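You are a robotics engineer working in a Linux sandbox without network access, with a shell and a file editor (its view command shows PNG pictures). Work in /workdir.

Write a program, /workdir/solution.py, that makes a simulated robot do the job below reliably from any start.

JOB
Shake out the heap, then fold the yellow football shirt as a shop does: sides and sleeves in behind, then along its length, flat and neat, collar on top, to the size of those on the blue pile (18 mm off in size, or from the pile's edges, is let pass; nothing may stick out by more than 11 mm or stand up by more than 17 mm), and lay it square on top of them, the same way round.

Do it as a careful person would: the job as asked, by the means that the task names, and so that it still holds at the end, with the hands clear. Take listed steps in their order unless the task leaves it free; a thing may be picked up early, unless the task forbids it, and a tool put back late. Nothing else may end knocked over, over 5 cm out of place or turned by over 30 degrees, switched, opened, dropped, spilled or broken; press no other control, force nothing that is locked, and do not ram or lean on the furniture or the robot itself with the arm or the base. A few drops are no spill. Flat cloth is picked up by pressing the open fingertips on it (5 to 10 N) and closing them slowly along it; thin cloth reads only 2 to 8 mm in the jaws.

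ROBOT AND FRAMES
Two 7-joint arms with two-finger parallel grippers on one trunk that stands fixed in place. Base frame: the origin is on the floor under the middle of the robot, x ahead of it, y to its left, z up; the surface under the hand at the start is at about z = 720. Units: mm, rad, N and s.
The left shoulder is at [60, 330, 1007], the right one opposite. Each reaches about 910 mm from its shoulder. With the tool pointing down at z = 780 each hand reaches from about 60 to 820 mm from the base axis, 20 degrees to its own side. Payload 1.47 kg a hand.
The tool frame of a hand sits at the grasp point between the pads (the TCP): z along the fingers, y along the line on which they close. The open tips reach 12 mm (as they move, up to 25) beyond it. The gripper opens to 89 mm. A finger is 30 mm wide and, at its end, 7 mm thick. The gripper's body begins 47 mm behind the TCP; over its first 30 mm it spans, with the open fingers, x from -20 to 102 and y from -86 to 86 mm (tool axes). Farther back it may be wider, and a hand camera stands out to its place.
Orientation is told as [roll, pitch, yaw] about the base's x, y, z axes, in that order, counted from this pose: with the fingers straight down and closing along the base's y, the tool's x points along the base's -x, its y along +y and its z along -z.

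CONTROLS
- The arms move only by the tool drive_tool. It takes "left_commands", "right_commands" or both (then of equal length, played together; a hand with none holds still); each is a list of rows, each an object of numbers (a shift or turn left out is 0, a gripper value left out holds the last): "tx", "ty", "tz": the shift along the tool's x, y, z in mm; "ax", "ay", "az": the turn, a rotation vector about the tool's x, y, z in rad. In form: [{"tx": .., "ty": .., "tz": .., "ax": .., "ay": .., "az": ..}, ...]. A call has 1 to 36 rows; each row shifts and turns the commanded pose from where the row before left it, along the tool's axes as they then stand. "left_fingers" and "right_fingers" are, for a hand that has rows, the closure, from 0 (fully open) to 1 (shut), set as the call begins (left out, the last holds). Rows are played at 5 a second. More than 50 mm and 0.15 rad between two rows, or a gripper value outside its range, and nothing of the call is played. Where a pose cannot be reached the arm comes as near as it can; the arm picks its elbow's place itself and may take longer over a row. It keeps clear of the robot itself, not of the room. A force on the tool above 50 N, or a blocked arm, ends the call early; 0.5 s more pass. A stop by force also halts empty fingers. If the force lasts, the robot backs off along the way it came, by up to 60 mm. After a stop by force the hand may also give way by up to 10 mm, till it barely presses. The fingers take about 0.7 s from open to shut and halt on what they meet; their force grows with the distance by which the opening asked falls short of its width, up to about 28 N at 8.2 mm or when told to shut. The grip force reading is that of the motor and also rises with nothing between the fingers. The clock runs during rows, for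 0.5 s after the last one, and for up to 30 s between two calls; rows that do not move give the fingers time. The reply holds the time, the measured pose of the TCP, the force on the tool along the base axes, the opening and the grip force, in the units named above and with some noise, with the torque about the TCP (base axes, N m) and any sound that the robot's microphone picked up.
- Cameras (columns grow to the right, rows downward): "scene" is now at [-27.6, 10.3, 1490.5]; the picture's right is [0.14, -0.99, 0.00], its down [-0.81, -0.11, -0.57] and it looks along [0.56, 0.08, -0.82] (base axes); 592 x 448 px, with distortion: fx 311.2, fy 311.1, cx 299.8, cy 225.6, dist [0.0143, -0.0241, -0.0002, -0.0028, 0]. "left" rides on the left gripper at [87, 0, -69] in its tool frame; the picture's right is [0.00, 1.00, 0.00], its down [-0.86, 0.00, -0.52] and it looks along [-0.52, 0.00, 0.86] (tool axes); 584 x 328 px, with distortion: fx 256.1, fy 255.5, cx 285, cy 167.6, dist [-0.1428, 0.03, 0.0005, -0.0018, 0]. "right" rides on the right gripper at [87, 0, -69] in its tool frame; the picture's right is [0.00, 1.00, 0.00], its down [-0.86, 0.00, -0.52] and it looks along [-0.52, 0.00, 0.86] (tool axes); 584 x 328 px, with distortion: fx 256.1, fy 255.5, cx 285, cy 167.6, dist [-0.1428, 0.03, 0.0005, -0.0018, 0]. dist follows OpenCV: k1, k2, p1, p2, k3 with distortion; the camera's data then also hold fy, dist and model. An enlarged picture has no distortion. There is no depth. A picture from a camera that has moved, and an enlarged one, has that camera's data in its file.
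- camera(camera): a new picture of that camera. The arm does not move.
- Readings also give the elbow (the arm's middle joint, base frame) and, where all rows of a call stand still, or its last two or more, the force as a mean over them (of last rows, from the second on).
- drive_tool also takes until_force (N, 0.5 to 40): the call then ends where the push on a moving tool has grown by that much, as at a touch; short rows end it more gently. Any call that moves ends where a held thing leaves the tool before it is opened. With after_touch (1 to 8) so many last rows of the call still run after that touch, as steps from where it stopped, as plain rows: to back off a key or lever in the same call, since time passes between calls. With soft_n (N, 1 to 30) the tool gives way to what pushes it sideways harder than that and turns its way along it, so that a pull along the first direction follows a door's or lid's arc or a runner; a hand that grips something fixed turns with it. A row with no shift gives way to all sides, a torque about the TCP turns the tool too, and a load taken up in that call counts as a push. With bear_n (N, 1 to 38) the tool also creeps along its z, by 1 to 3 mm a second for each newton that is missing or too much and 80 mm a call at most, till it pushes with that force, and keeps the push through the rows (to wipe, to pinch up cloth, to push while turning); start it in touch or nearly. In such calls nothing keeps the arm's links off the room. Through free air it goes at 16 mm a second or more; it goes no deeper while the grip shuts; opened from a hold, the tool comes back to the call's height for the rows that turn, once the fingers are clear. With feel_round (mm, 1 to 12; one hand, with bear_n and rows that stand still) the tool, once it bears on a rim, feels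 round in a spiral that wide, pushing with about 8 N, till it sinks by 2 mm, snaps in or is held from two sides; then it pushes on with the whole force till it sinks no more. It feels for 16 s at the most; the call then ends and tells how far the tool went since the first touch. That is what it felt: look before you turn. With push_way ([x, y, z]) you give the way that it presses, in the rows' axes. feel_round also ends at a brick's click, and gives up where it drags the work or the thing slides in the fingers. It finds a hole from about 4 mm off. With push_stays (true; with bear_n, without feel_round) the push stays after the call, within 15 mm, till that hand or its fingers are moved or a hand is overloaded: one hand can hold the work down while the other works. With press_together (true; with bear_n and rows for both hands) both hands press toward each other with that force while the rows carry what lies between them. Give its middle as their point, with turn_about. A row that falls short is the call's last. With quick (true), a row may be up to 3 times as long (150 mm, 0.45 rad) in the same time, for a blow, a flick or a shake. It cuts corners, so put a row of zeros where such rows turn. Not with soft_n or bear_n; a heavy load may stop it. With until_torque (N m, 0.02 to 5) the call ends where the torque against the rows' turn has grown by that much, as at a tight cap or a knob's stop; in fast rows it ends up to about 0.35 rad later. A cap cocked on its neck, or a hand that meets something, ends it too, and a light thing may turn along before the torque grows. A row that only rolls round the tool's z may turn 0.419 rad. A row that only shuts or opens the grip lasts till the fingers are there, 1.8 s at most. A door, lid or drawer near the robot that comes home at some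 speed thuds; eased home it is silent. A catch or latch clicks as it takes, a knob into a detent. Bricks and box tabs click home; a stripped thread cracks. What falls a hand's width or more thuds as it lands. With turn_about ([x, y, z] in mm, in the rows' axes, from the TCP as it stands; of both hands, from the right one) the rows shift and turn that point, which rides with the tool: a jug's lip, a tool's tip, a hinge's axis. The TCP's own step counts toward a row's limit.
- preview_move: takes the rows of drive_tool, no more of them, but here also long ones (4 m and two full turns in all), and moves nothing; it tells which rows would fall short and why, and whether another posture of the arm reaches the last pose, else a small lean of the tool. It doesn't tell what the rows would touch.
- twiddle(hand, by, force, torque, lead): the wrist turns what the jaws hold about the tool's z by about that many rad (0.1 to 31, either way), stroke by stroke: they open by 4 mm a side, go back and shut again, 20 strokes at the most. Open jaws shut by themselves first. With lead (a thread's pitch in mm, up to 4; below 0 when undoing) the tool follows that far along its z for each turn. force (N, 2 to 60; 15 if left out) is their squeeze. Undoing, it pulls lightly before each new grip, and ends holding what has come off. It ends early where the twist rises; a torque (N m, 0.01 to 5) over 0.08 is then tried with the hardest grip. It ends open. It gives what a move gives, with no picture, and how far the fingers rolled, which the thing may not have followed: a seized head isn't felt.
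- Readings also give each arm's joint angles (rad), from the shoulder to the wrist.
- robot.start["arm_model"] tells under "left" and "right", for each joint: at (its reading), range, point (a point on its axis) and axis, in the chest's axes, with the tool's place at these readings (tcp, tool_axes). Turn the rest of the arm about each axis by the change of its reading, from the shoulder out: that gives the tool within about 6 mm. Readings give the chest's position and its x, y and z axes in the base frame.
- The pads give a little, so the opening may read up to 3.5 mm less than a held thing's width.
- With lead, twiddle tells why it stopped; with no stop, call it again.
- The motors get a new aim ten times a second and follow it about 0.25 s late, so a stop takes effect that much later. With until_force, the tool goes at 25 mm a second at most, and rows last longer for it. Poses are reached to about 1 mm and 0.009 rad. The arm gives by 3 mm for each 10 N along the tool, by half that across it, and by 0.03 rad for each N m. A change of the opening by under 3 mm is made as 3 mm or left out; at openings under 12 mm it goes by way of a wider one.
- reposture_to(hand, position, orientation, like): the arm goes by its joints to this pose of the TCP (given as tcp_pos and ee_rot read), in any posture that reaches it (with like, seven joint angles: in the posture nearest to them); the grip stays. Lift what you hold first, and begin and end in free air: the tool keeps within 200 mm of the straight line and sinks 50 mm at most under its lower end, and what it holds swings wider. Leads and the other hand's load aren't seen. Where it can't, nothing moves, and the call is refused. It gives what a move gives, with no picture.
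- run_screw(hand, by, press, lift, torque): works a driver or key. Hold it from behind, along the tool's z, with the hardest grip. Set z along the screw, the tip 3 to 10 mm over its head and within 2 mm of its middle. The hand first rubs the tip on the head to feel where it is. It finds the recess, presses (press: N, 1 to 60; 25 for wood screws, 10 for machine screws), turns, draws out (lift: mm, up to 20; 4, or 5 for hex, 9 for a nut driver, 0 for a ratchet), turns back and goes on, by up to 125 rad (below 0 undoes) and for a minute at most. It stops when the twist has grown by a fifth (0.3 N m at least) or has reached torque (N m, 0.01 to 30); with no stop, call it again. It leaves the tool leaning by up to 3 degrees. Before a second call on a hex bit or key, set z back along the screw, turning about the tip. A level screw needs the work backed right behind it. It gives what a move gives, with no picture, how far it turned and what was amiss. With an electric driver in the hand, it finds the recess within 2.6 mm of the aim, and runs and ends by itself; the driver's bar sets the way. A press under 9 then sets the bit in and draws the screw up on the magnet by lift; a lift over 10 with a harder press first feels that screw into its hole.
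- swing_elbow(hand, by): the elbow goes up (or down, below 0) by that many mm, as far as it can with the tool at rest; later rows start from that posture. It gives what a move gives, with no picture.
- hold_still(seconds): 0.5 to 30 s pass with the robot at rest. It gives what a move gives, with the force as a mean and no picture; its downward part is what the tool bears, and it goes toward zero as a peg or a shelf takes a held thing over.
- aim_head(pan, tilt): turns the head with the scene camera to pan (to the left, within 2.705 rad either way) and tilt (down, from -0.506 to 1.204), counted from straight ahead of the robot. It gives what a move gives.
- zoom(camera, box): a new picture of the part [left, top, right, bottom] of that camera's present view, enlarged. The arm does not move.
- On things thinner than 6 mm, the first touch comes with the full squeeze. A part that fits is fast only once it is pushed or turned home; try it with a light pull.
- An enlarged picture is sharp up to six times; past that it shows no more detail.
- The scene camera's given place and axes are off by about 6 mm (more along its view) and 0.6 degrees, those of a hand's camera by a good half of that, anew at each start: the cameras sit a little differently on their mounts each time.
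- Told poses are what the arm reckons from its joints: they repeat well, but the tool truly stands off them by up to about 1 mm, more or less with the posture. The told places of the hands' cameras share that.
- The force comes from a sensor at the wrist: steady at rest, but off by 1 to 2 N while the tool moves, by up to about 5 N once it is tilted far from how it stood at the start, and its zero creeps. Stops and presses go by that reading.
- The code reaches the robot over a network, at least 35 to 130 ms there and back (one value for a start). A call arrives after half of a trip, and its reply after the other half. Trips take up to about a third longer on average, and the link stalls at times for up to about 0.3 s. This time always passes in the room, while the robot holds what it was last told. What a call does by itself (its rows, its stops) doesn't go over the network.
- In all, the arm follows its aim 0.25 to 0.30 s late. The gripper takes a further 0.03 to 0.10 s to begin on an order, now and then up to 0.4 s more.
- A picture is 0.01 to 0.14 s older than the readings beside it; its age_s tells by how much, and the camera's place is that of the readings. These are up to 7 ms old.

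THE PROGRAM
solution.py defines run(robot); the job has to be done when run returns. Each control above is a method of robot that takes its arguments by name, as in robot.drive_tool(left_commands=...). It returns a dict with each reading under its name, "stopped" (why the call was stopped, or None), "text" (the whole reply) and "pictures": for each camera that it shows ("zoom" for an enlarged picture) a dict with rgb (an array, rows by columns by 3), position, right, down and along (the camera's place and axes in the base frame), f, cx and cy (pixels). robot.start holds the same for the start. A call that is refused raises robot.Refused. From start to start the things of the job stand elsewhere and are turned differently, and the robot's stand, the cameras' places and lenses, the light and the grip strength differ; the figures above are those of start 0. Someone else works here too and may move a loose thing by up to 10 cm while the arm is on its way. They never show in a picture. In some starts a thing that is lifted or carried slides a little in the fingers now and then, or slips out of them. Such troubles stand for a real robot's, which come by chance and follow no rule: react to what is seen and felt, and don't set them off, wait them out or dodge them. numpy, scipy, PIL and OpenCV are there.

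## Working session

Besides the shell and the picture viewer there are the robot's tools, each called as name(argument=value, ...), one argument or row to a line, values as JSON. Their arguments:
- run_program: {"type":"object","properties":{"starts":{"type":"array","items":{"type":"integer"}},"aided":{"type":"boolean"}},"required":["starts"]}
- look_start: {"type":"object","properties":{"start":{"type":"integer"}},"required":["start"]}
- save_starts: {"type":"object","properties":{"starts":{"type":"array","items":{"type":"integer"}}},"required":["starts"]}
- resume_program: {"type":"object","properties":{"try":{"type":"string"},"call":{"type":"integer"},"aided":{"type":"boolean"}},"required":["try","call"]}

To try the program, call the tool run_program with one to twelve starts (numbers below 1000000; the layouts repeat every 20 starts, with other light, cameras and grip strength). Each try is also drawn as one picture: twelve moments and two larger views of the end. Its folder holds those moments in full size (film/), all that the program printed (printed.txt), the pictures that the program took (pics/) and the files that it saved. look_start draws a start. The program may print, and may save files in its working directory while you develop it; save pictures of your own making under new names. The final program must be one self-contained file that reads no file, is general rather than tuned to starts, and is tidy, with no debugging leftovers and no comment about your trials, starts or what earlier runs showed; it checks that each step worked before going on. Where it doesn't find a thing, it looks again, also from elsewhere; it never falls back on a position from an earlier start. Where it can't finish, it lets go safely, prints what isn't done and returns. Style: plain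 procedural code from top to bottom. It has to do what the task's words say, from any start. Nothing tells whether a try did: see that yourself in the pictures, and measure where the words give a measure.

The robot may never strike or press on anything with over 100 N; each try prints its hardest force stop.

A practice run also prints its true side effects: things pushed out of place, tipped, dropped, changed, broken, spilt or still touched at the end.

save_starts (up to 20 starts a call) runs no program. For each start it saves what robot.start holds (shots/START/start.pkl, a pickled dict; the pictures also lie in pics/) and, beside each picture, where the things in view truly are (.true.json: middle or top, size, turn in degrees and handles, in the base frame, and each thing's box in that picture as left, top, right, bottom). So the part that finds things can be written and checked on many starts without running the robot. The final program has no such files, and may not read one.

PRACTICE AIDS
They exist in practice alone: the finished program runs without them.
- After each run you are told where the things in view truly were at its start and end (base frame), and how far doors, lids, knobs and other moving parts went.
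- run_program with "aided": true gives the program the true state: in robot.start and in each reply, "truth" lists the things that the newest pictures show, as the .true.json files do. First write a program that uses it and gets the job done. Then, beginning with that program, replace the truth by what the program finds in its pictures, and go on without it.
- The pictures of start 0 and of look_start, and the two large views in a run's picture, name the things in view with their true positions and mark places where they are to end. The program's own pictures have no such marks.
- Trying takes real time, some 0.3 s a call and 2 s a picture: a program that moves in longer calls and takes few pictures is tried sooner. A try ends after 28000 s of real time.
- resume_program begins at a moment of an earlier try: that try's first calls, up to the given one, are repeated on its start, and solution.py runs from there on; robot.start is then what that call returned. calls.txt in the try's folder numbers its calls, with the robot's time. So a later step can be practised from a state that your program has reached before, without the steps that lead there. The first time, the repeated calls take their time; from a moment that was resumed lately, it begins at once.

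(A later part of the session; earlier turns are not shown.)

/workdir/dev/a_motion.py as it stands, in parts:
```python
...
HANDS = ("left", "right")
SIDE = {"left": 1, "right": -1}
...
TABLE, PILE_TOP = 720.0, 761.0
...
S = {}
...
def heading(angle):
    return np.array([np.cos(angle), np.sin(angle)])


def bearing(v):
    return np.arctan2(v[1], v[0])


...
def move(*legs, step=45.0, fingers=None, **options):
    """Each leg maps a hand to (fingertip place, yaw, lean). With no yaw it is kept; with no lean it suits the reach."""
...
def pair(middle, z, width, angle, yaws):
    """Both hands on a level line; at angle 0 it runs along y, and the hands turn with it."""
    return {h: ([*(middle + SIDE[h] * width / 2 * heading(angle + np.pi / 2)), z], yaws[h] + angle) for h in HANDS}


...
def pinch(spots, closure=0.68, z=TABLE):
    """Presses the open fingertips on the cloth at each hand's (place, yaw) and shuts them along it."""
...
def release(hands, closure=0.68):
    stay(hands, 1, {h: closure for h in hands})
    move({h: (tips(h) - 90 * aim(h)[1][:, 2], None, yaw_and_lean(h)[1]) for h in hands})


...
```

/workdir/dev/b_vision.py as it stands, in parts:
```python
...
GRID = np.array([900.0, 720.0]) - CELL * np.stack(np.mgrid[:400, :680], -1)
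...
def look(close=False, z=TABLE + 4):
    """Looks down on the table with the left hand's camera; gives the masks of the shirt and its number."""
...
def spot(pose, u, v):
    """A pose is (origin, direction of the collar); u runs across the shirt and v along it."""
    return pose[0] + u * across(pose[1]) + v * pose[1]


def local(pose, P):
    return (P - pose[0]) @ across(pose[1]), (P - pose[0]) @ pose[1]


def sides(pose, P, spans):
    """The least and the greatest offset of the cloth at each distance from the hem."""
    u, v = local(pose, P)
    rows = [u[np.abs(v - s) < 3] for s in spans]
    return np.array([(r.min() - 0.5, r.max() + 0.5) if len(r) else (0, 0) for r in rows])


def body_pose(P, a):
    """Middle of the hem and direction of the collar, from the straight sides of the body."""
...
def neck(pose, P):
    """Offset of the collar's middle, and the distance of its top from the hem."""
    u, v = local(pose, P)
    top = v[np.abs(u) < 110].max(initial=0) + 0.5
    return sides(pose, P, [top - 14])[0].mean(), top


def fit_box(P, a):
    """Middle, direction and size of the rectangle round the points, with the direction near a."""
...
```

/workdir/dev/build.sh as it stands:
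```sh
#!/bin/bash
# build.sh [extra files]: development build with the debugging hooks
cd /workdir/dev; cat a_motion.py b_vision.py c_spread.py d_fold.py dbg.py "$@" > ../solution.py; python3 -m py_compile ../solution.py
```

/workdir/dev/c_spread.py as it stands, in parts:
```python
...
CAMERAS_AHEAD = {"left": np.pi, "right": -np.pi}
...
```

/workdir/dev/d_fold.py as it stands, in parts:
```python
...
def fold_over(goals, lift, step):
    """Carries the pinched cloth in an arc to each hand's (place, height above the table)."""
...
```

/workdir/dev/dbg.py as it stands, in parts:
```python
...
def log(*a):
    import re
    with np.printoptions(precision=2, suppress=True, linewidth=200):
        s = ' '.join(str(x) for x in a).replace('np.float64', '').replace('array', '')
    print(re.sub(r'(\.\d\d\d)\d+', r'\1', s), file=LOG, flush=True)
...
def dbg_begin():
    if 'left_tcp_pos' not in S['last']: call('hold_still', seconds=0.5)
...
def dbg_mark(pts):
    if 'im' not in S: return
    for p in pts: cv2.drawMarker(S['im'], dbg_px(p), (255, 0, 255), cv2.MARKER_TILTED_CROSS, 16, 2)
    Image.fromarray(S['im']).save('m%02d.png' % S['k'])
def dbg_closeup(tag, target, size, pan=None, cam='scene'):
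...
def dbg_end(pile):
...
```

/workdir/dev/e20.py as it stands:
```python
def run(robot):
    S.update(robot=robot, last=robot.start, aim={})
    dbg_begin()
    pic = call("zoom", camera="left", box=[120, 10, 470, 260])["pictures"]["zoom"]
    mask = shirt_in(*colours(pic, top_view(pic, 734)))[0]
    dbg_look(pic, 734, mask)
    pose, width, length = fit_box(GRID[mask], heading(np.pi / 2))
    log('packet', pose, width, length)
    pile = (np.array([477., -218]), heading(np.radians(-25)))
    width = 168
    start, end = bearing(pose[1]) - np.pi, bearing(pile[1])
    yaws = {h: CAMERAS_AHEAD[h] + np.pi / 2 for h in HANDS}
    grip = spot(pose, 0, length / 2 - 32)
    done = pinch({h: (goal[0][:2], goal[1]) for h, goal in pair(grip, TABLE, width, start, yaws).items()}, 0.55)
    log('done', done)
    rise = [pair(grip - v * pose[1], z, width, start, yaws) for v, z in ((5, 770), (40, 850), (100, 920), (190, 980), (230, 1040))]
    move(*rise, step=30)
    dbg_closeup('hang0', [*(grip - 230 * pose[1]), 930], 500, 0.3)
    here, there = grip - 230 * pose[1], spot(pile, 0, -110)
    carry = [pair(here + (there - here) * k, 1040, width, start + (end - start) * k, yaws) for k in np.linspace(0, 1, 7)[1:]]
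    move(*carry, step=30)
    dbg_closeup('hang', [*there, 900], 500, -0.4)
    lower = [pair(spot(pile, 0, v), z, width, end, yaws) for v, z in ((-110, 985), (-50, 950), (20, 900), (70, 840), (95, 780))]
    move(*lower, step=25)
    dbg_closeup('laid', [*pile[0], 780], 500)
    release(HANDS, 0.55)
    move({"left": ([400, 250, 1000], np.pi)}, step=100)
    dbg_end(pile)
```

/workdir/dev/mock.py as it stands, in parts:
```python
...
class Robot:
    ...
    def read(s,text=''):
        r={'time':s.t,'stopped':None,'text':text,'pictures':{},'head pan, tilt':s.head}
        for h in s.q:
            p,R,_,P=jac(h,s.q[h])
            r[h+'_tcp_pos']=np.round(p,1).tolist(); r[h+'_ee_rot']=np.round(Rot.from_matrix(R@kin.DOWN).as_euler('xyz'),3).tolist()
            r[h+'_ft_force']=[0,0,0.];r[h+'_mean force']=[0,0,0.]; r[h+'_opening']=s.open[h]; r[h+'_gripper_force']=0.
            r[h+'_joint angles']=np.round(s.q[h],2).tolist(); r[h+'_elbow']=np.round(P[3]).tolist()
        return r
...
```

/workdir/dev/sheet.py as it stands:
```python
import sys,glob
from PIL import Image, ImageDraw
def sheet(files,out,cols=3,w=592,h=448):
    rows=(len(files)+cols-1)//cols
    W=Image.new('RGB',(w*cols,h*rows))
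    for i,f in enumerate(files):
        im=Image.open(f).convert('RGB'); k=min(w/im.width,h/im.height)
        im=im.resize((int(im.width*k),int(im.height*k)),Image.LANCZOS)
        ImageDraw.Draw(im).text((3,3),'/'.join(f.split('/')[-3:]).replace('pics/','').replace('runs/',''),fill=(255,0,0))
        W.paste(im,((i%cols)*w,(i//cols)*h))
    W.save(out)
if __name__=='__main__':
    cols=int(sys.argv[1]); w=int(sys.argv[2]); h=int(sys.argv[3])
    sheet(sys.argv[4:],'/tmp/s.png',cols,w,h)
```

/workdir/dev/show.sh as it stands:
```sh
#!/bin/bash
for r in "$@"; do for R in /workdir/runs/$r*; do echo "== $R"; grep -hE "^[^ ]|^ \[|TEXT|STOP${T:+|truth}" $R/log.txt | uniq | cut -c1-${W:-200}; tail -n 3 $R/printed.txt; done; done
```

View /tmp/s.png

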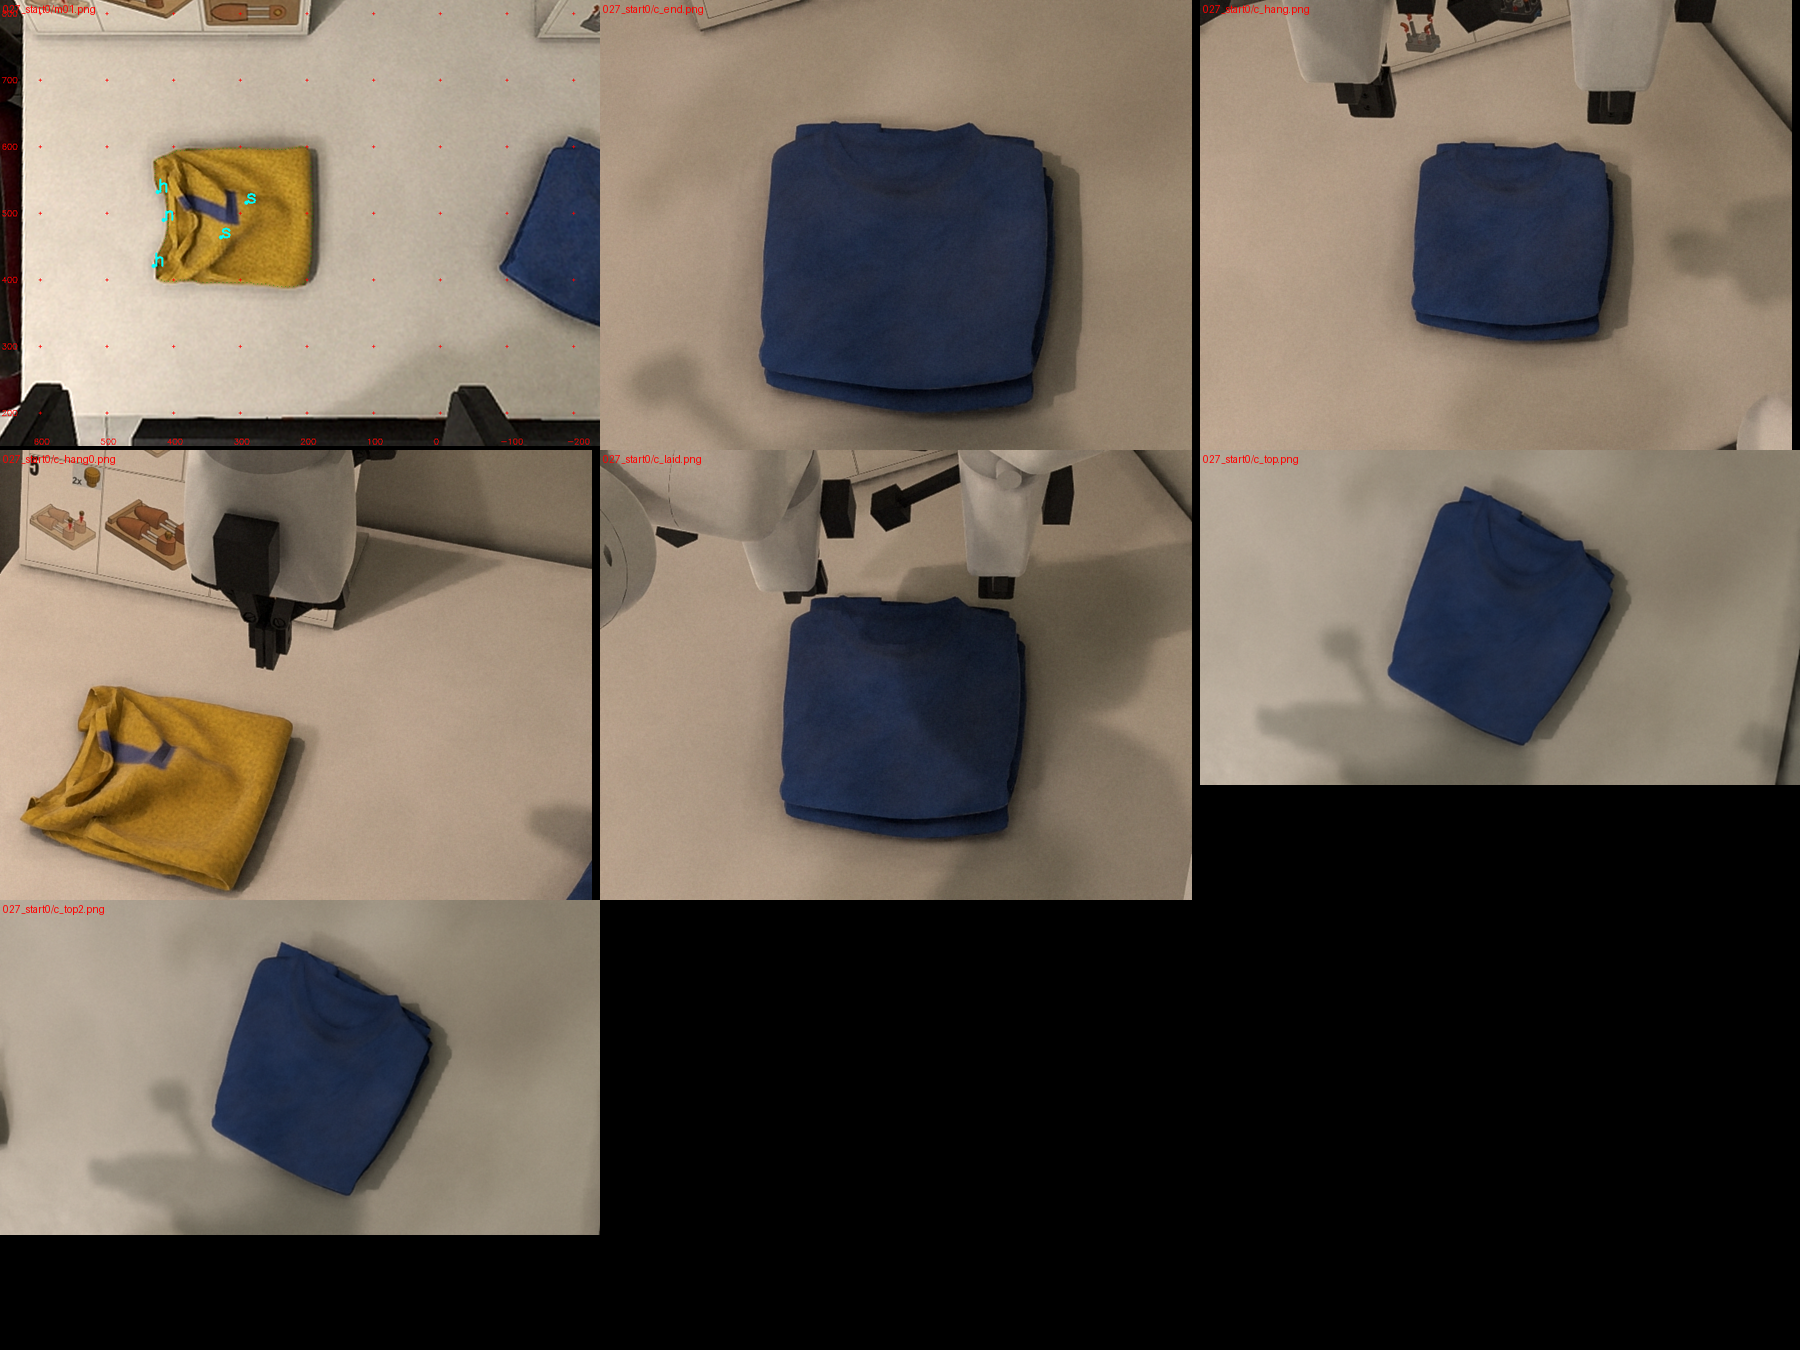

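```bash
cd /workdir/dev; python3 - <<'E'
s=open('e20.py').read()
s=s.replace('''    width = 168
''','''    width = 168
    start = bearing(pose[1]) - np.pi
    yaws = {h: CAMERAS_AHEAD[h] + np.pi / 2 for h in HANDS}
    fold = spot(pose, 0, 10 - length / 2)
    pinch({h: (goal[0][:2], goal[1]) for h, goal in pair(fold, TABLE, 160, start, yaws).items()}, 0.65)
    move(*(pair(fold - v * pose[1], z, 160, start, yaws) for v, z in ((10, 732), (150, 732), (155, 724))), step=20)
    release(HANDS, 0.65)
    pose, width, length = fit_box(GRID[look(True, TABLE + 14)[0]], pose[1])
    log('packet', pose, width, length)
    width = 168
''')
open('e20.py','w').write(s)
E
./build.sh e20.py; grep -n "zoom\|camera" ../runs/023_start0/calls.txt | tail -12
```

```text
48:48 97.9 s camera
73:73 146.5 s zoom
84:84 165.9 s zoom
94:94 189.5 s zoom
104:104 213.0 s zoom
105:105 213.9 s camera
106:106 214.1 s zoom
113:113 232.1 s camera
114:114 232.2 s zoom
119:119 241.1 s zoom
120:120 242.0 s camera
121:121 242.2 s zoom
```

resume_program(
  try="023_start0",
  call=118,
  aided=true,
)

```text
start 0: the program ran to its end; ended at 299 s after 46 calls; force stops 0; side effects: none; picture: runs/028_start0/film.png
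truly, at the start (base frame, mm): yellow football shirt middle [451.0, 50.0, 755.0], its own corners (two of the hem, then the upper outer ends) [[532.0, 45.0, 722.0], [456.0, 27.0, 721.0], [434.0, 148.0, 721.0], [512.0, -23.0, 723.0]], the middle of its top edge [360.0, 103.0, 721.0], 17% lying open; folded blue shirt middle [477.0, -218.0, 751.0], turned -115.0 degrees; folded blue shirt middle [471.0, -220.0, 730.0], turned -118.0 degrees
truly, at the end (base frame, mm): yellow football shirt middle [460.0, -247.0, 779.0], its own corners (two of the hem, then the upper outer ends) [[566.0, -204.0, 784.0], [511.0, -324.0, 787.0], [451.0, -212.0, 788.0], [449.0, -285.0, 810.0]], the middle of its top edge [430.0, -334.0, 756.0], 29% lying open
```

```bash
cd /workdir/runs; T=1 ../dev/show.sh 028; grep -A2 "fingers': 1.0" 028_start0/log.txt | cut -c1-150;  python3 ../dev/sheet.py 3 600 450 028_start0/m0*.png 028_start0/c_{hang0,hang,laid,top,end}.png
```

```text
== /workdir/runs/028_start0
        truth [[532.0, 424.0, 731.0], [421.0, 430.0, 734.0], [516.0, 291.0, 751.0], [464.0, 329.0, 733.0]] neck [490.0, 415.0, 722.0] open 0.27 top 766.0
look 1 call 1 t 240.9
packet (([493.55, 309.25]), ([-0.02,  1.  ])) 210.882 236.664
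        truth [[543.0, 278.0, 733.0], [423.0, 280.0, 733.0], [517.0, 141.0, 750.0], [465.0, 183.0, 733.0]] neck [492.0, 269.0, 722.0] open 0.27 top 763.0
look 2 call 11 t 259.2
packet (([498.36, 161.08]), ([0.01, 1.  ])) 207.932 237.003
done True
        truth [[553.0, 47.0, 1041.0], [420.0, 36.0, 1022.0], [486.0, 49.0, 886.0], [445.0, 30.0, 937.0]] neck [367.0, 27.0, 937.0] open 0.12 top 1066.0
        truth [[553.0, 47.0, 1041.0], [421.0, 35.0, 1022.0], [486.0, 46.0, 886.0], [445.0, 29.0, 937.0]] neck [368.0, 26.0, 937.0] open 0.12 top 1066.0
        truth [[379.0, -104.0, 1042.0], [331.0, -235.0, 1024.0], [347.0, -169.0, 888.0], [349.0, -214.0, 939.0]] neck [320.0, -287.0, 939.0] open 0.12 top 1068.0
        truth [[379.0, -104.0, 1042.0], [331.0, -235.0, 1024.0], [346.0, -169.0, 888.0], [349.0, -214.0, 939.0]] neck [319.0, -287.0, 939.0] open 0.12 top 1068.0
        truth [[560.0, -194.0, 784.0], [512.0, -323.0, 778.0], [452.0, -213.0, 789.0], [453.0, -285.0, 807.0]] neck [432.0, -335.0, 755.0] open 0.27 top 821.0
        truth [[566.0, -204.0, 784.0], [511.0, -324.0, 787.0], [451.0, -212.0, 788.0], [449.0, -285.0, 810.0]] neck [430.0, -334.0, 756.0] open 0.29 top 821.0
  #5 t=248.8 r=24 drive_tool {'left_fingers': 1.0, 'right_fingers': 1.0, 'left_commands': 2, 'right_commands': 2, 'bear_n': 6} 
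        l [578.0, 202.6, 755.9] [-0.002, -0.007, -3.126] F [2.8, 0.2, 5.9] o 2.0 q [-0.367, 0.654, 0.649, 1.948, -0.576, 0.74, 0.642] e [269.2, 376.3,
        r [415.7, 200.0, 752.3] [-0.007, -0.005, -3.129] F [-2.9, -1.8, 6.5] o 4.1 q [0.791, 0.853, 0.248, 1.447, -0.234, 0.869, 1.096] e [230.0, -140
--
  #15 t=267.6 r=96 drive_tool {'left_fingers': 1.0, 'right_fingers': 1.0, 'left_commands': 2, 'right_commands': 2, 'bear_n': 6} 
        l [582.8, 244.4, 753.2] [-0.002, 0.016, 3.129] F [0.3, -1.2, 5.7] o 7.6 q [-0.482, 0.656, 0.681, 1.981, -0.634, 0.709, 0.578] e [262.1, 399.0,
        r [416.5, 249.1, 752.9] [0.002, 0.012, 3.128] F [0.3, 0.0, 5.9] o 7.1 q [0.89, 1.007, 0.216, 1.154, -0.232, 0.998, 1.147] e [223.9, -109.1, 11
```

View /tmp/s.png

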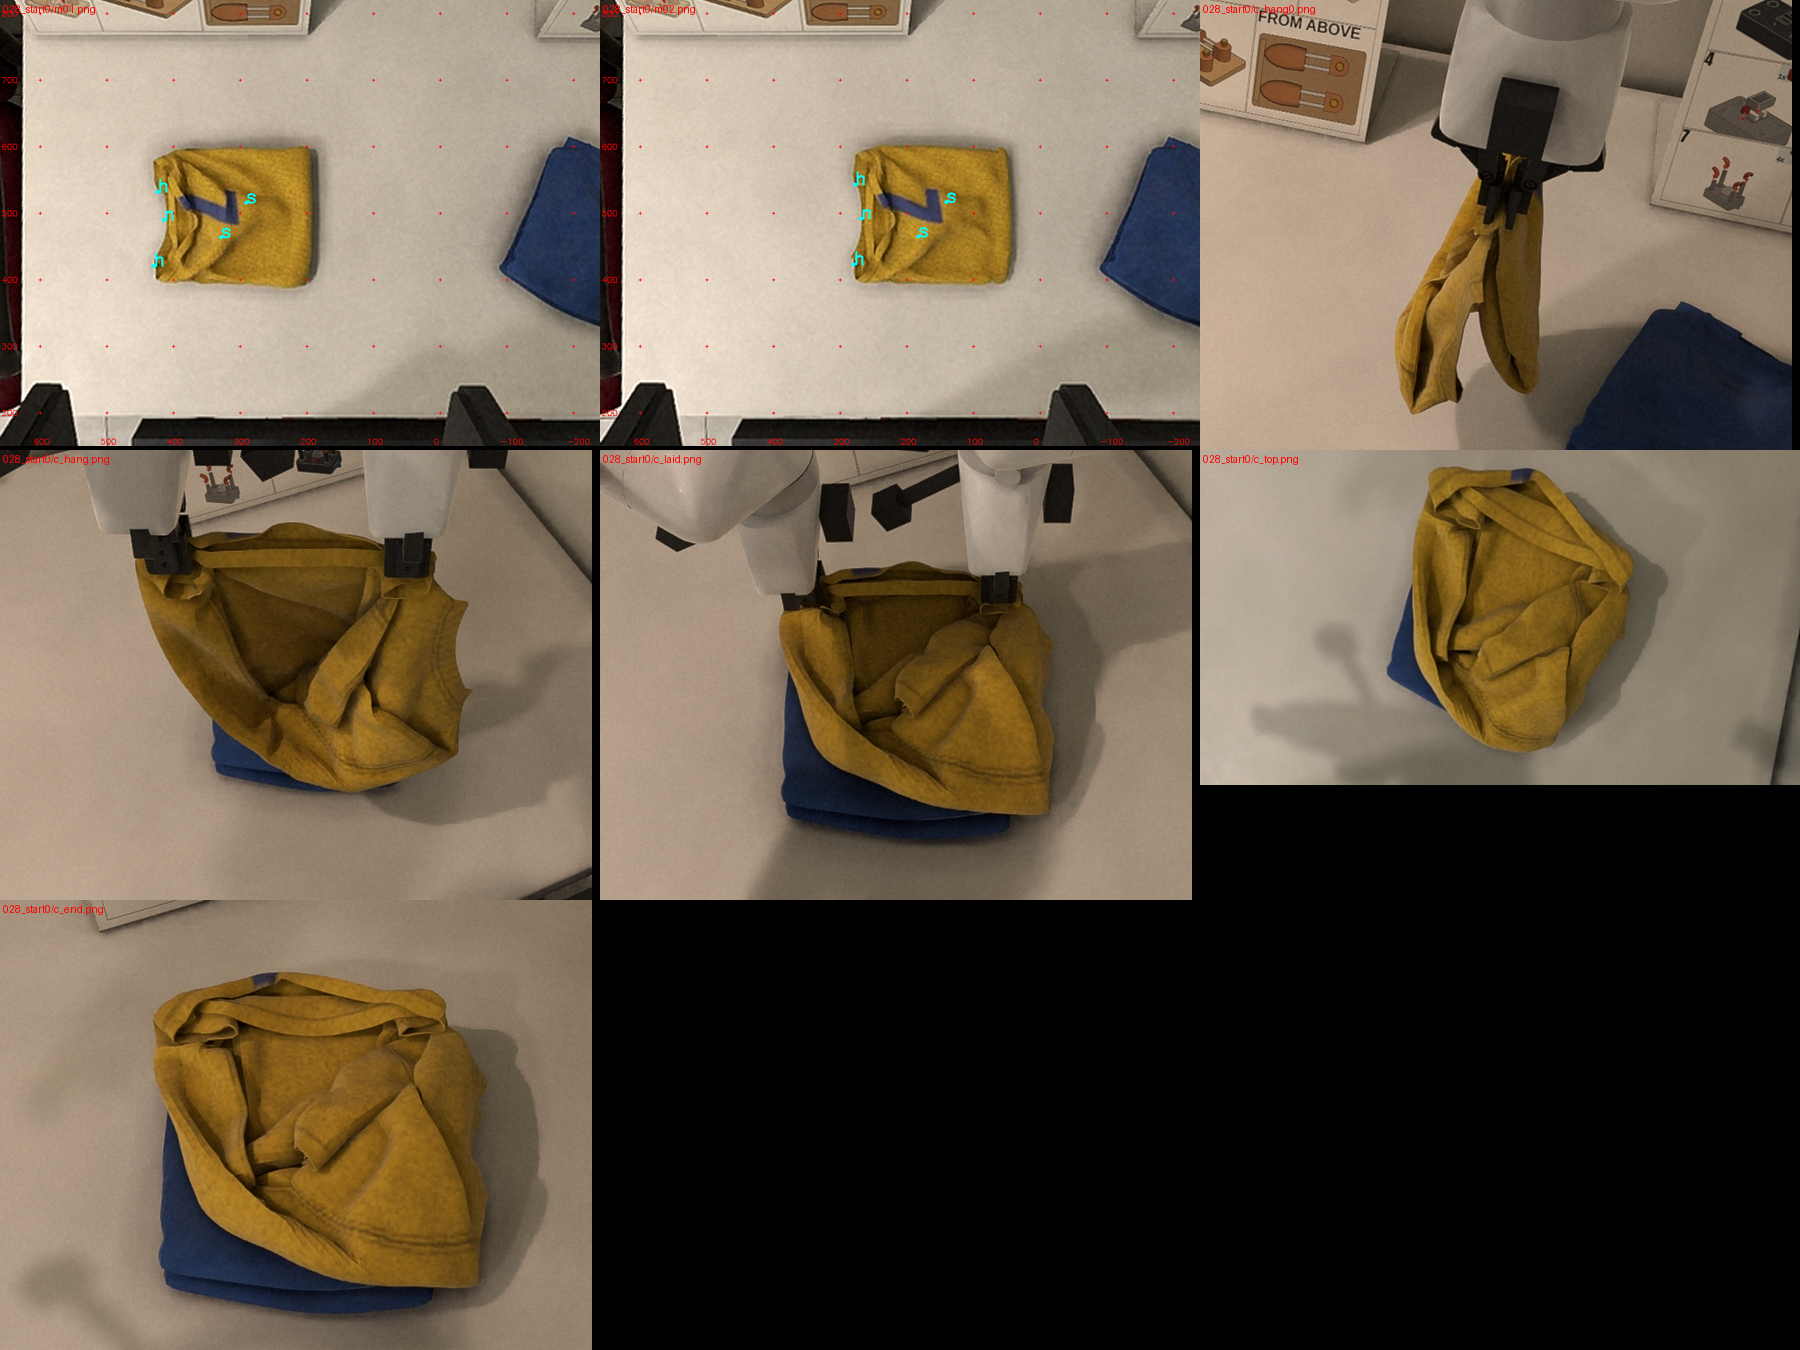

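```bash
cd /workdir/runs; sed -n '/#12 /,/#25 /p' 023_start0/log.txt | grep -v truth | cut -c1-170 | head -50; python3 ../dev/sheet.py 3 640 480 023_start0/c_{free,halfheld,half}.png; python3 - <<'E'
from PIL import Image
W=Image.new('RGB',(1920,1120)); W.paste(Image.open('/tmp/s.png'),(0,0))
for i,(f,b) in enumerate((('028_start0/m02.png',(340,180,660,500)),('026_start14/m09.png',(180,200,500,520)),('026_start13/m13.png',(200,200,520,520)))):
    W.paste(Image.open(f).crop(b).resize((640,640),Image.LANCZOS),(640*i,480))
W.save('/tmp/s.png')
E
```

```text
  #12 camera {'camera': 'scene'}
  #13 zoom {'camera': 'scene', 'box': [230, 169, 343, 254]}
  #14 t=216.2 r=337 drive_tool {'right_commands': 6, 'quick': True} 
        r [379.1, -100.1, 996.6] [-0.002, 0.002, 0.005] F [0.0, -0.1, -0.2] o 26.5 q [0.445, -0.276, 0.164, 2.236, 0.047, 1.18, -2.562] e [29.0, -335.0, 1303.0]
  #15 t=218.1 r=340 drive_tool {'left_commands': 6, 'left_fingers': 0.65, 'right_commands': 6, 'right_fingers': 0.65, 'quick': True} 
        l [576.1, -31.2, 803.6] [0.002, 0.005, 3.131] F [0.5, -0.9, 1.1] o 30.8 q [0.789, 0.731, -0.234, 1.494, 0.192, 0.934, 0.489] e [233.1, 172.1, 1191.0]
        r [403.1, -27.1, 799.6] [-0.005, 0.005, -0.01] F [-0.3, 0.4, 0.3] o 31.6 q [0.49, 0.246, 0.23, 2.276, -0.093, 0.635, -2.342] e [160.9, -261.8, 1279.2]
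  #16 t=219.2 r=346 drive_tool {'left_commands': 2, 'right_commands': 2} 
        l [575.7, -29.5, 750.0] [-0.002, 0.002, 3.133] F [0.0, 0.2, 0.8] o 30.8 q [0.775, 0.822, -0.213, 1.501, 0.208, 0.841, 0.48] e [246.0, 163.2, 1168.9]
        r [403.8, -28.2, 749.3] [-0.003, 0.003, -0.01] F [0.2, -0.3, 2.7] o 31.6 q [0.504, 0.372, 0.206, 2.286, -0.155, 0.501, -2.299] e [189.9, -246.0, 1261.0]
  #17 t=220.4 r=359 drive_tool {'left_commands': 3, 'right_commands': 3, 'bear_n': 6} 
        l [575.7, -29.7, 748.8] [-0.003, 0.003, 3.133] F [-0.1, 0.5, 5.6] o 31.2 q [0.777, 0.824, -0.215, 1.504, 0.206, 0.834, 0.482] e [246.0, 163.0, 1168.0]
        r [403.8, -27.2, 748.5] [0.004, 0.0, -0.009] F [-0.5, -0.2, 5.4] o 31.6 q [0.503, 0.374, 0.208, 2.29, -0.155, 0.489, -2.299] e [189.9, -246.0, 1261.0]
  #18 t=226.3 r=451 drive_tool {'left_commands': 2, 'left_fingers': 1.0, 'right_commands': 2, 'right_fingers': 1.0, 'bear_n': 6} 
        l [575.9, -29.6, 748.8] [0.002, 0.003, 3.128] F [-0.7, 0.9, 5.9] o 3.6 q [0.773, 0.822, -0.211, 1.506, 0.208, 0.831, 0.475] e [245.9, 162.9, 1168.9]
        r [404.3, -27.5, 749.0] [0.004, 0.0, -0.007] F [-0.1, 0.4, 5.8] o 5.2 q [0.499, 0.374, 0.209, 2.29, -0.157, 0.49, -2.302] e [189.9, -246.0, 1261.0]
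half -4.939537714643308 469.77113916786703 {'left': 3.6, 'right': 5.2}
  #19 t=231.9 r=513 drive_tool {'left_commands': 24, 'right_commands': 24} 
        l [574.9, 389.4, 770.8] [-0.005, 0.0, 3.126] F [-0.1, 0.0, 0.4] o 3.2 q [0.272, 0.494, -0.398, 2.042, 0.295, 0.66, -0.332] e [240.0, 300.8, 1242.1]
        r [401.5, 378.7, 765.1] [0.476, -0.208, -0.07] F [-0.1, 0.0, -0.2] o 3.2 q [0.981, 1.101, 0.208, 1.155, -0.367, 0.396, -1.792] e [209.0, -87.9, 1094.0]
  #20 camera {'camera': 'scene'}
  #21 zoom {'camera': 'scene', 'box': [219, 160, 354, 262]}
  #22 t=233.9 r=530 drive_tool {'left_commands': 1, 'left_fingers': 0.65, 'right_commands': 1, 'right_fingers': 0.65} 
        l [574.8, 389.3, 770.9] [-0.005, 0.0, 3.126] F [-0.1, 0.0, 0.1] o 31.2 q [0.274, 0.494, -0.398, 2.042, 0.295, 0.661, -0.332] e [240.0, 300.8, 1242.1]
        r [401.5, 378.6, 765.1] [0.476, -0.208, -0.07] F [-0.2, 0.1, -0.3] o 31.2 q [0.981, 1.1, 0.208, 1.155, -0.367, 0.398, -1.792] e [209.0, -87.9, 1094.0]
  #23 t=235.8 r=540 drive_tool {'left_commands': 2, 'right_commands': 2} 
        l [573.4, 388.7, 847.4] [-0.005, 0.0, 3.126] F [0.0, 0.0, 0.0] o 31.2 q [0.314, 0.333, -0.454, 2.016, 0.187, 0.833, -0.26] e [200.9, 308.1, 1268.1]
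        r [384.6, 342.7, 829.6] [0.47, -0.207, -0.068] F [0.1, -0.1, -0.8] o 31.2 q [0.932, 0.833, 0.234, 1.449, -0.377, 0.384, -1.761] e [199.9, -121.1, 1166.0]
  #24 t=238.9 r=543 drive_tool {'left_commands': 8, 'right_commands': 8, 'quick': True} 
        l [471.7, 269.0, 1326.2] [-0.005, 0.344, 3.138] F [0.5, 0.3, 0.2] o 31.2 q [0.508, -0.195, -0.243, 1.271, -0.138, 1.728, 0.213] e [60.0, 344.1, 1304.0]
        r [378.7, -229.0, 1077.1] [-0.005, -0.004, -1.571] F [-0.2, -0.2, -0.3] o 31.2 q [0.349, -0.485, -0.031, 2.182, -0.016, 1.449, -1.246] e [-23.9, -362.1, 1290.9]
  #25 t=240.9 r=545 drive_tool {'left_commands': 1, 'left_fingers': 0.0} 
```

View /tmp/s.png

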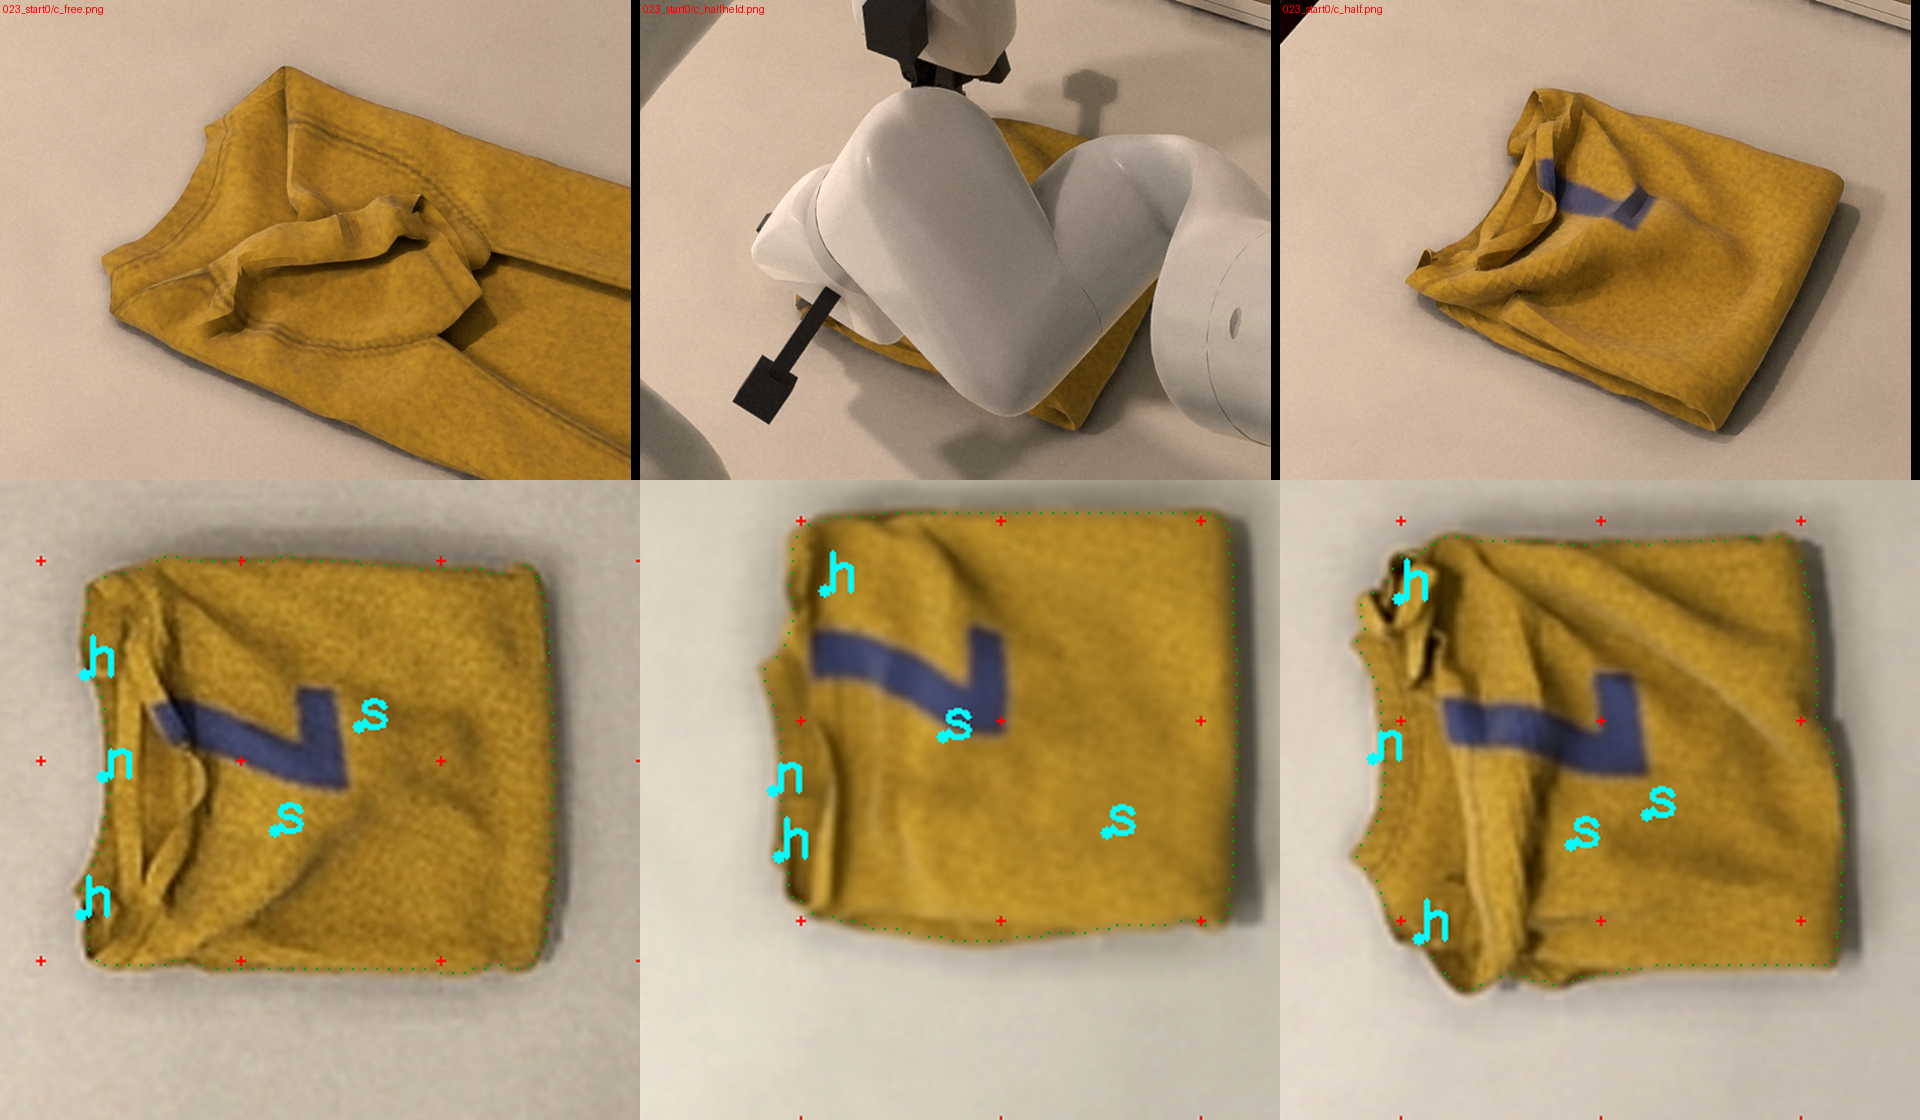

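```bash
cd /workdir/dev; cat > e21.py <<'E'

def run(robot):
    S.update(robot=robot, last=robot.start, aim={})
    dbg_begin()
    P = GRID[look(True, TABLE + 8)[0]]
    pose = body_pose(P, heading(np.pi / 2))
    offset, top = neck(pose, P)
    edges = dict(zip(HANDS, sides(pose, P, [15, 20, 25]).mean(0)[::-1]))
    grips = {h: edges[h] - SIDE[h] * 18 for h in HANDS}
    angle = bearing(pose[1]) - np.pi / 2
    done = pinch({h: (spot(pose, grips[h], 11), CAMERAS_AHEAD[h] + angle) for h in HANDS}, 0.6)
    middle = sides(pose, P, [380, 400]).mean()
    done = done and fold_over({h: (spot(pose, grips[h] + SIDE[h] * 3 + middle, top - 62), 26) for h in HANDS}, 0.85, 30)
    release(HANDS, 0.6)
    pose, width, length = fit_box(GRID[look(True, TABLE + 14)[0]], pose[1])
    log('packet', pose, width, length)
    pile = (np.array([477., -218]), heading(np.radians(-25)))
    start = bearing(pose[1]) - np.pi
    yaws = {h: CAMERAS_AHEAD[h] + np.pi / 2 for h in HANDS}
    fold = spot(pose, 0, 10 - length / 2)
    pinch({h: (goal[0][:2], goal[1]) for h, goal in pair(fold, TABLE, 165, start, yaws).items()}, 0.62)
    move(*(pair(fold - v * pose[1], z, 165, start, yaws) for v, z in ((10, 732), (170, 732), (175, 724))), step=25)
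    release(HANDS, 0.62)
    P = GRID[look(True, TABLE + 8)[0]]
    pose, width, length = fit_box(P, pose[1])
    log('packet', pose, width, length)
    u, v = local(pose, P)
    width = 165
    ends = {h: v[np.abs(u - SIDE[h] * width / 2) < 5].max() for h in HANDS}
    log('ends', ends)
    start, end = bearing(pose[1]) - np.pi, bearing(pile[1])
    spots = {h: (spot(pose, SIDE[h] * width / 2, ends[h] - 19), yaws[h] + start) for h in HANDS}
    dbg_mark([s[0] for s in spots.values()])
    grip = np.mean([s[0] for s in spots.values()], 0)
    done = pinch(spots, 0.45)
    log('done', done)
    rise = [pair(grip - v * pose[1], z, width, start, yaws) for v, z in ((5, 770), (40, 850), (100, 920), (170, 980), (200, 1040))]
    move(*rise, step=30)
    here, there = grip - 200 * pose[1], spot(pile, 0, -105)
    carry = [pair(here + (there - here) * k, 1040, width, start + (end - start) * k, yaws) for k in np.linspace(0, 1, 7)[1:]]
    move(*carry, step=30)
    dbg_closeup('hang', [*there, 900], 500, -0.4)
    lower = [pair(spot(pile, 0, v), z, width, end, yaws) for v, z in ((-105, 985), (-50, 950), (20, 900), (70, 840), (95, 782))]
    move(*lower, step=25)
    dbg_closeup('laid', [*pile[0], 780], 500)
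    release(HANDS, 0.55)
    move({"left": ([400, 250, 1000], np.pi)}, step=100)
    dbg_end(pile)
E
./build.sh e21.py
```

```text
(no output)
```

resume_program(
  try="023_start0",
  call=103,
  aided=true,
)

```text
start 0: the program ran to its end; ended at 304 s after 55 calls; force stops 0; side effects: none; picture: runs/029_start0/film.png
truly, at the start (base frame, mm): yellow football shirt middle [451.0, 50.0, 755.0], its own corners (two of the hem, then the upper outer ends) [[532.0, 45.0, 722.0], [456.0, 27.0, 721.0], [434.0, 148.0, 721.0], [512.0, -23.0, 723.0]], the middle of its top edge [360.0, 103.0, 721.0], 17% lying open; folded blue shirt middle [477.0, -218.0, 751.0], turned -115.0 degrees; folded blue shirt middle [471.0, -220.0, 730.0], turned -118.0 degrees
truly, at the end (base frame, mm): yellow football shirt middle [454.0, -241.0, 777.0], its own corners (two of the hem, then the upper outer ends) [[620.0, -210.0, 782.0], [570.0, -337.0, 756.0], [447.0, -204.0, 777.0], [447.0, -271.0, 811.0]], the middle of its top edge [445.0, -331.0, 755.0], 31% lying open
```

```bash
cd /workdir/runs; T=1 ../dev/show.sh 029; grep -A2 "fingers': 1.0" 029_start0/log.txt | cut -c1-150;  python3 ../dev/sheet.py 3 600 450 029_start0/m0[23].png 029_start0/c_{hang,laid,top,end}.png
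```

```text
== /workdir/runs/029_start0
        truth [[545.0, -38.0, 743.0], [422.0, -39.0, 732.0], [510.0, 290.0, 760.0], [462.0, 337.0, 734.0]] neck [486.0, 422.0, 722.0] open 0.54 top 760.0
look 1 call 3 t 215.8
        truth [[556.0, 408.0, 733.0], [412.0, 409.0, 742.0], [517.0, 283.0, 750.0], [466.0, 326.0, 733.0]] neck [492.0, 412.0, 722.0] open 0.28 top 769.0
look 2 call 13 t 236.1
packet (([494., 300.]), ([0., 1.])) 217.0 240.999
        truth [[560.0, 234.0, 732.0], [411.0, 235.0, 742.0], [516.0, 111.0, 749.0], [467.0, 158.0, 733.0]] neck [493.0, 245.0, 722.0] open 0.28 top 761.0
look 3 call 23 t 257.4
packet (([495., 131.]), ([0., 1.])) 223.0 250.999
ends {'left': (105.000), 'right': (109.000)}
done True
        truth [[405.0, -108.0, 1035.0], [348.0, -247.0, 1049.0], [365.0, -163.0, 895.0], [355.0, -210.0, 931.0]] neck [326.0, -282.0, 944.0] open 0.12 top 1062.0
        truth [[404.0, -108.0, 1035.0], [348.0, -247.0, 1049.0], [365.0, -163.0, 896.0], [355.0, -210.0, 931.0]] neck [330.0, -282.0, 944.0] open 0.12 top 1062.0
        truth [[583.0, -193.0, 775.0], [529.0, -331.0, 792.0], [448.0, -205.0, 777.0], [452.0, -271.0, 809.0]] neck [447.0, -335.0, 755.0] open 0.27 top 820.0
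        truth [[583.0, -193.0, 776.0], [529.0, -331.0, 792.0], [448.0, -205.0, 777.0], [452.0, -271.0, 809.0]] neck [447.0, -335.0, 755.0] open 0.27 top 820.0
        truth [[620.0, -210.0, 782.0], [570.0, -337.0, 756.0], [447.0, -204.0, 777.0], [447.0, -271.0, 811.0]] neck [445.0, -331.0, 755.0] open 0.31 top 820.0
  #7 t=224.0 r=113 drive_tool {'left_fingers': 1.0, 'right_fingers': 1.0, 'left_commands': 2, 'right_commands': 2, 'bear_n': 6} 
        l [586.5, -30.7, 749.0] [0.004, 0.0, 3.131] F [-1.0, 1.2, 6.3] o 3.2 q [0.773, 0.857, -0.23, 1.445, 0.232, 0.864, 0.457] e [251.0, 160.0, 1160
        r [402.1, -25.6, 749.0] [-0.007, 0.01, 3.122] F [0.3, 0.1, 5.7] o 3.2 q [0.124, 0.435, 0.572, 2.283, -0.476, 0.524, 1.091] e [218.9, -281.9, 1
--
  #17 t=245.1 r=192 drive_tool {'left_fingers': 1.0, 'right_fingers': 1.0, 'left_commands': 2, 'right_commands': 2, 'bear_n': 6} 
        l [577.1, 188.0, 752.9] [-0.002, 0.007, 3.14] F [0.3, -1.3, 5.9] o 4.1 q [-0.237, 0.621, 0.534, 1.957, -0.49, 0.688, 0.599] e [268.1, 353.1, 1
        r [412.9, 190.6, 753.1] [-0.005, -0.002, 3.138] F [0.1, 0.4, 6.0] o 5.6 q [0.579, 0.885, 0.524, 1.489, -0.51, 0.902, 1.264] e [259.9, -168.1, 
--
  #27 t=269.9 r=312 drive_tool {'left_fingers': 1.0, 'right_fingers': 1.0, 'left_commands': 2, 'right_commands': 2, 'bear_n': 6} 
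        l [577.2, 218.8, 752.6] [-0.003, 0.002, 3.142] F [0.2, 0.3, 6.1] o 4.8 q [-0.26, 0.592, 0.492, 1.986, -0.445, 0.668, 0.517] e [260.9, 358.1, 1
        r [412.4, 220.5, 754.2] [0.009, -0.004, 3.138] F [0.9, 0.5, 5.4] o 7.6 q [0.67, 0.965, 0.49, 1.314, -0.485, 0.988, 1.255] e [254.1, -144.1, 11
```

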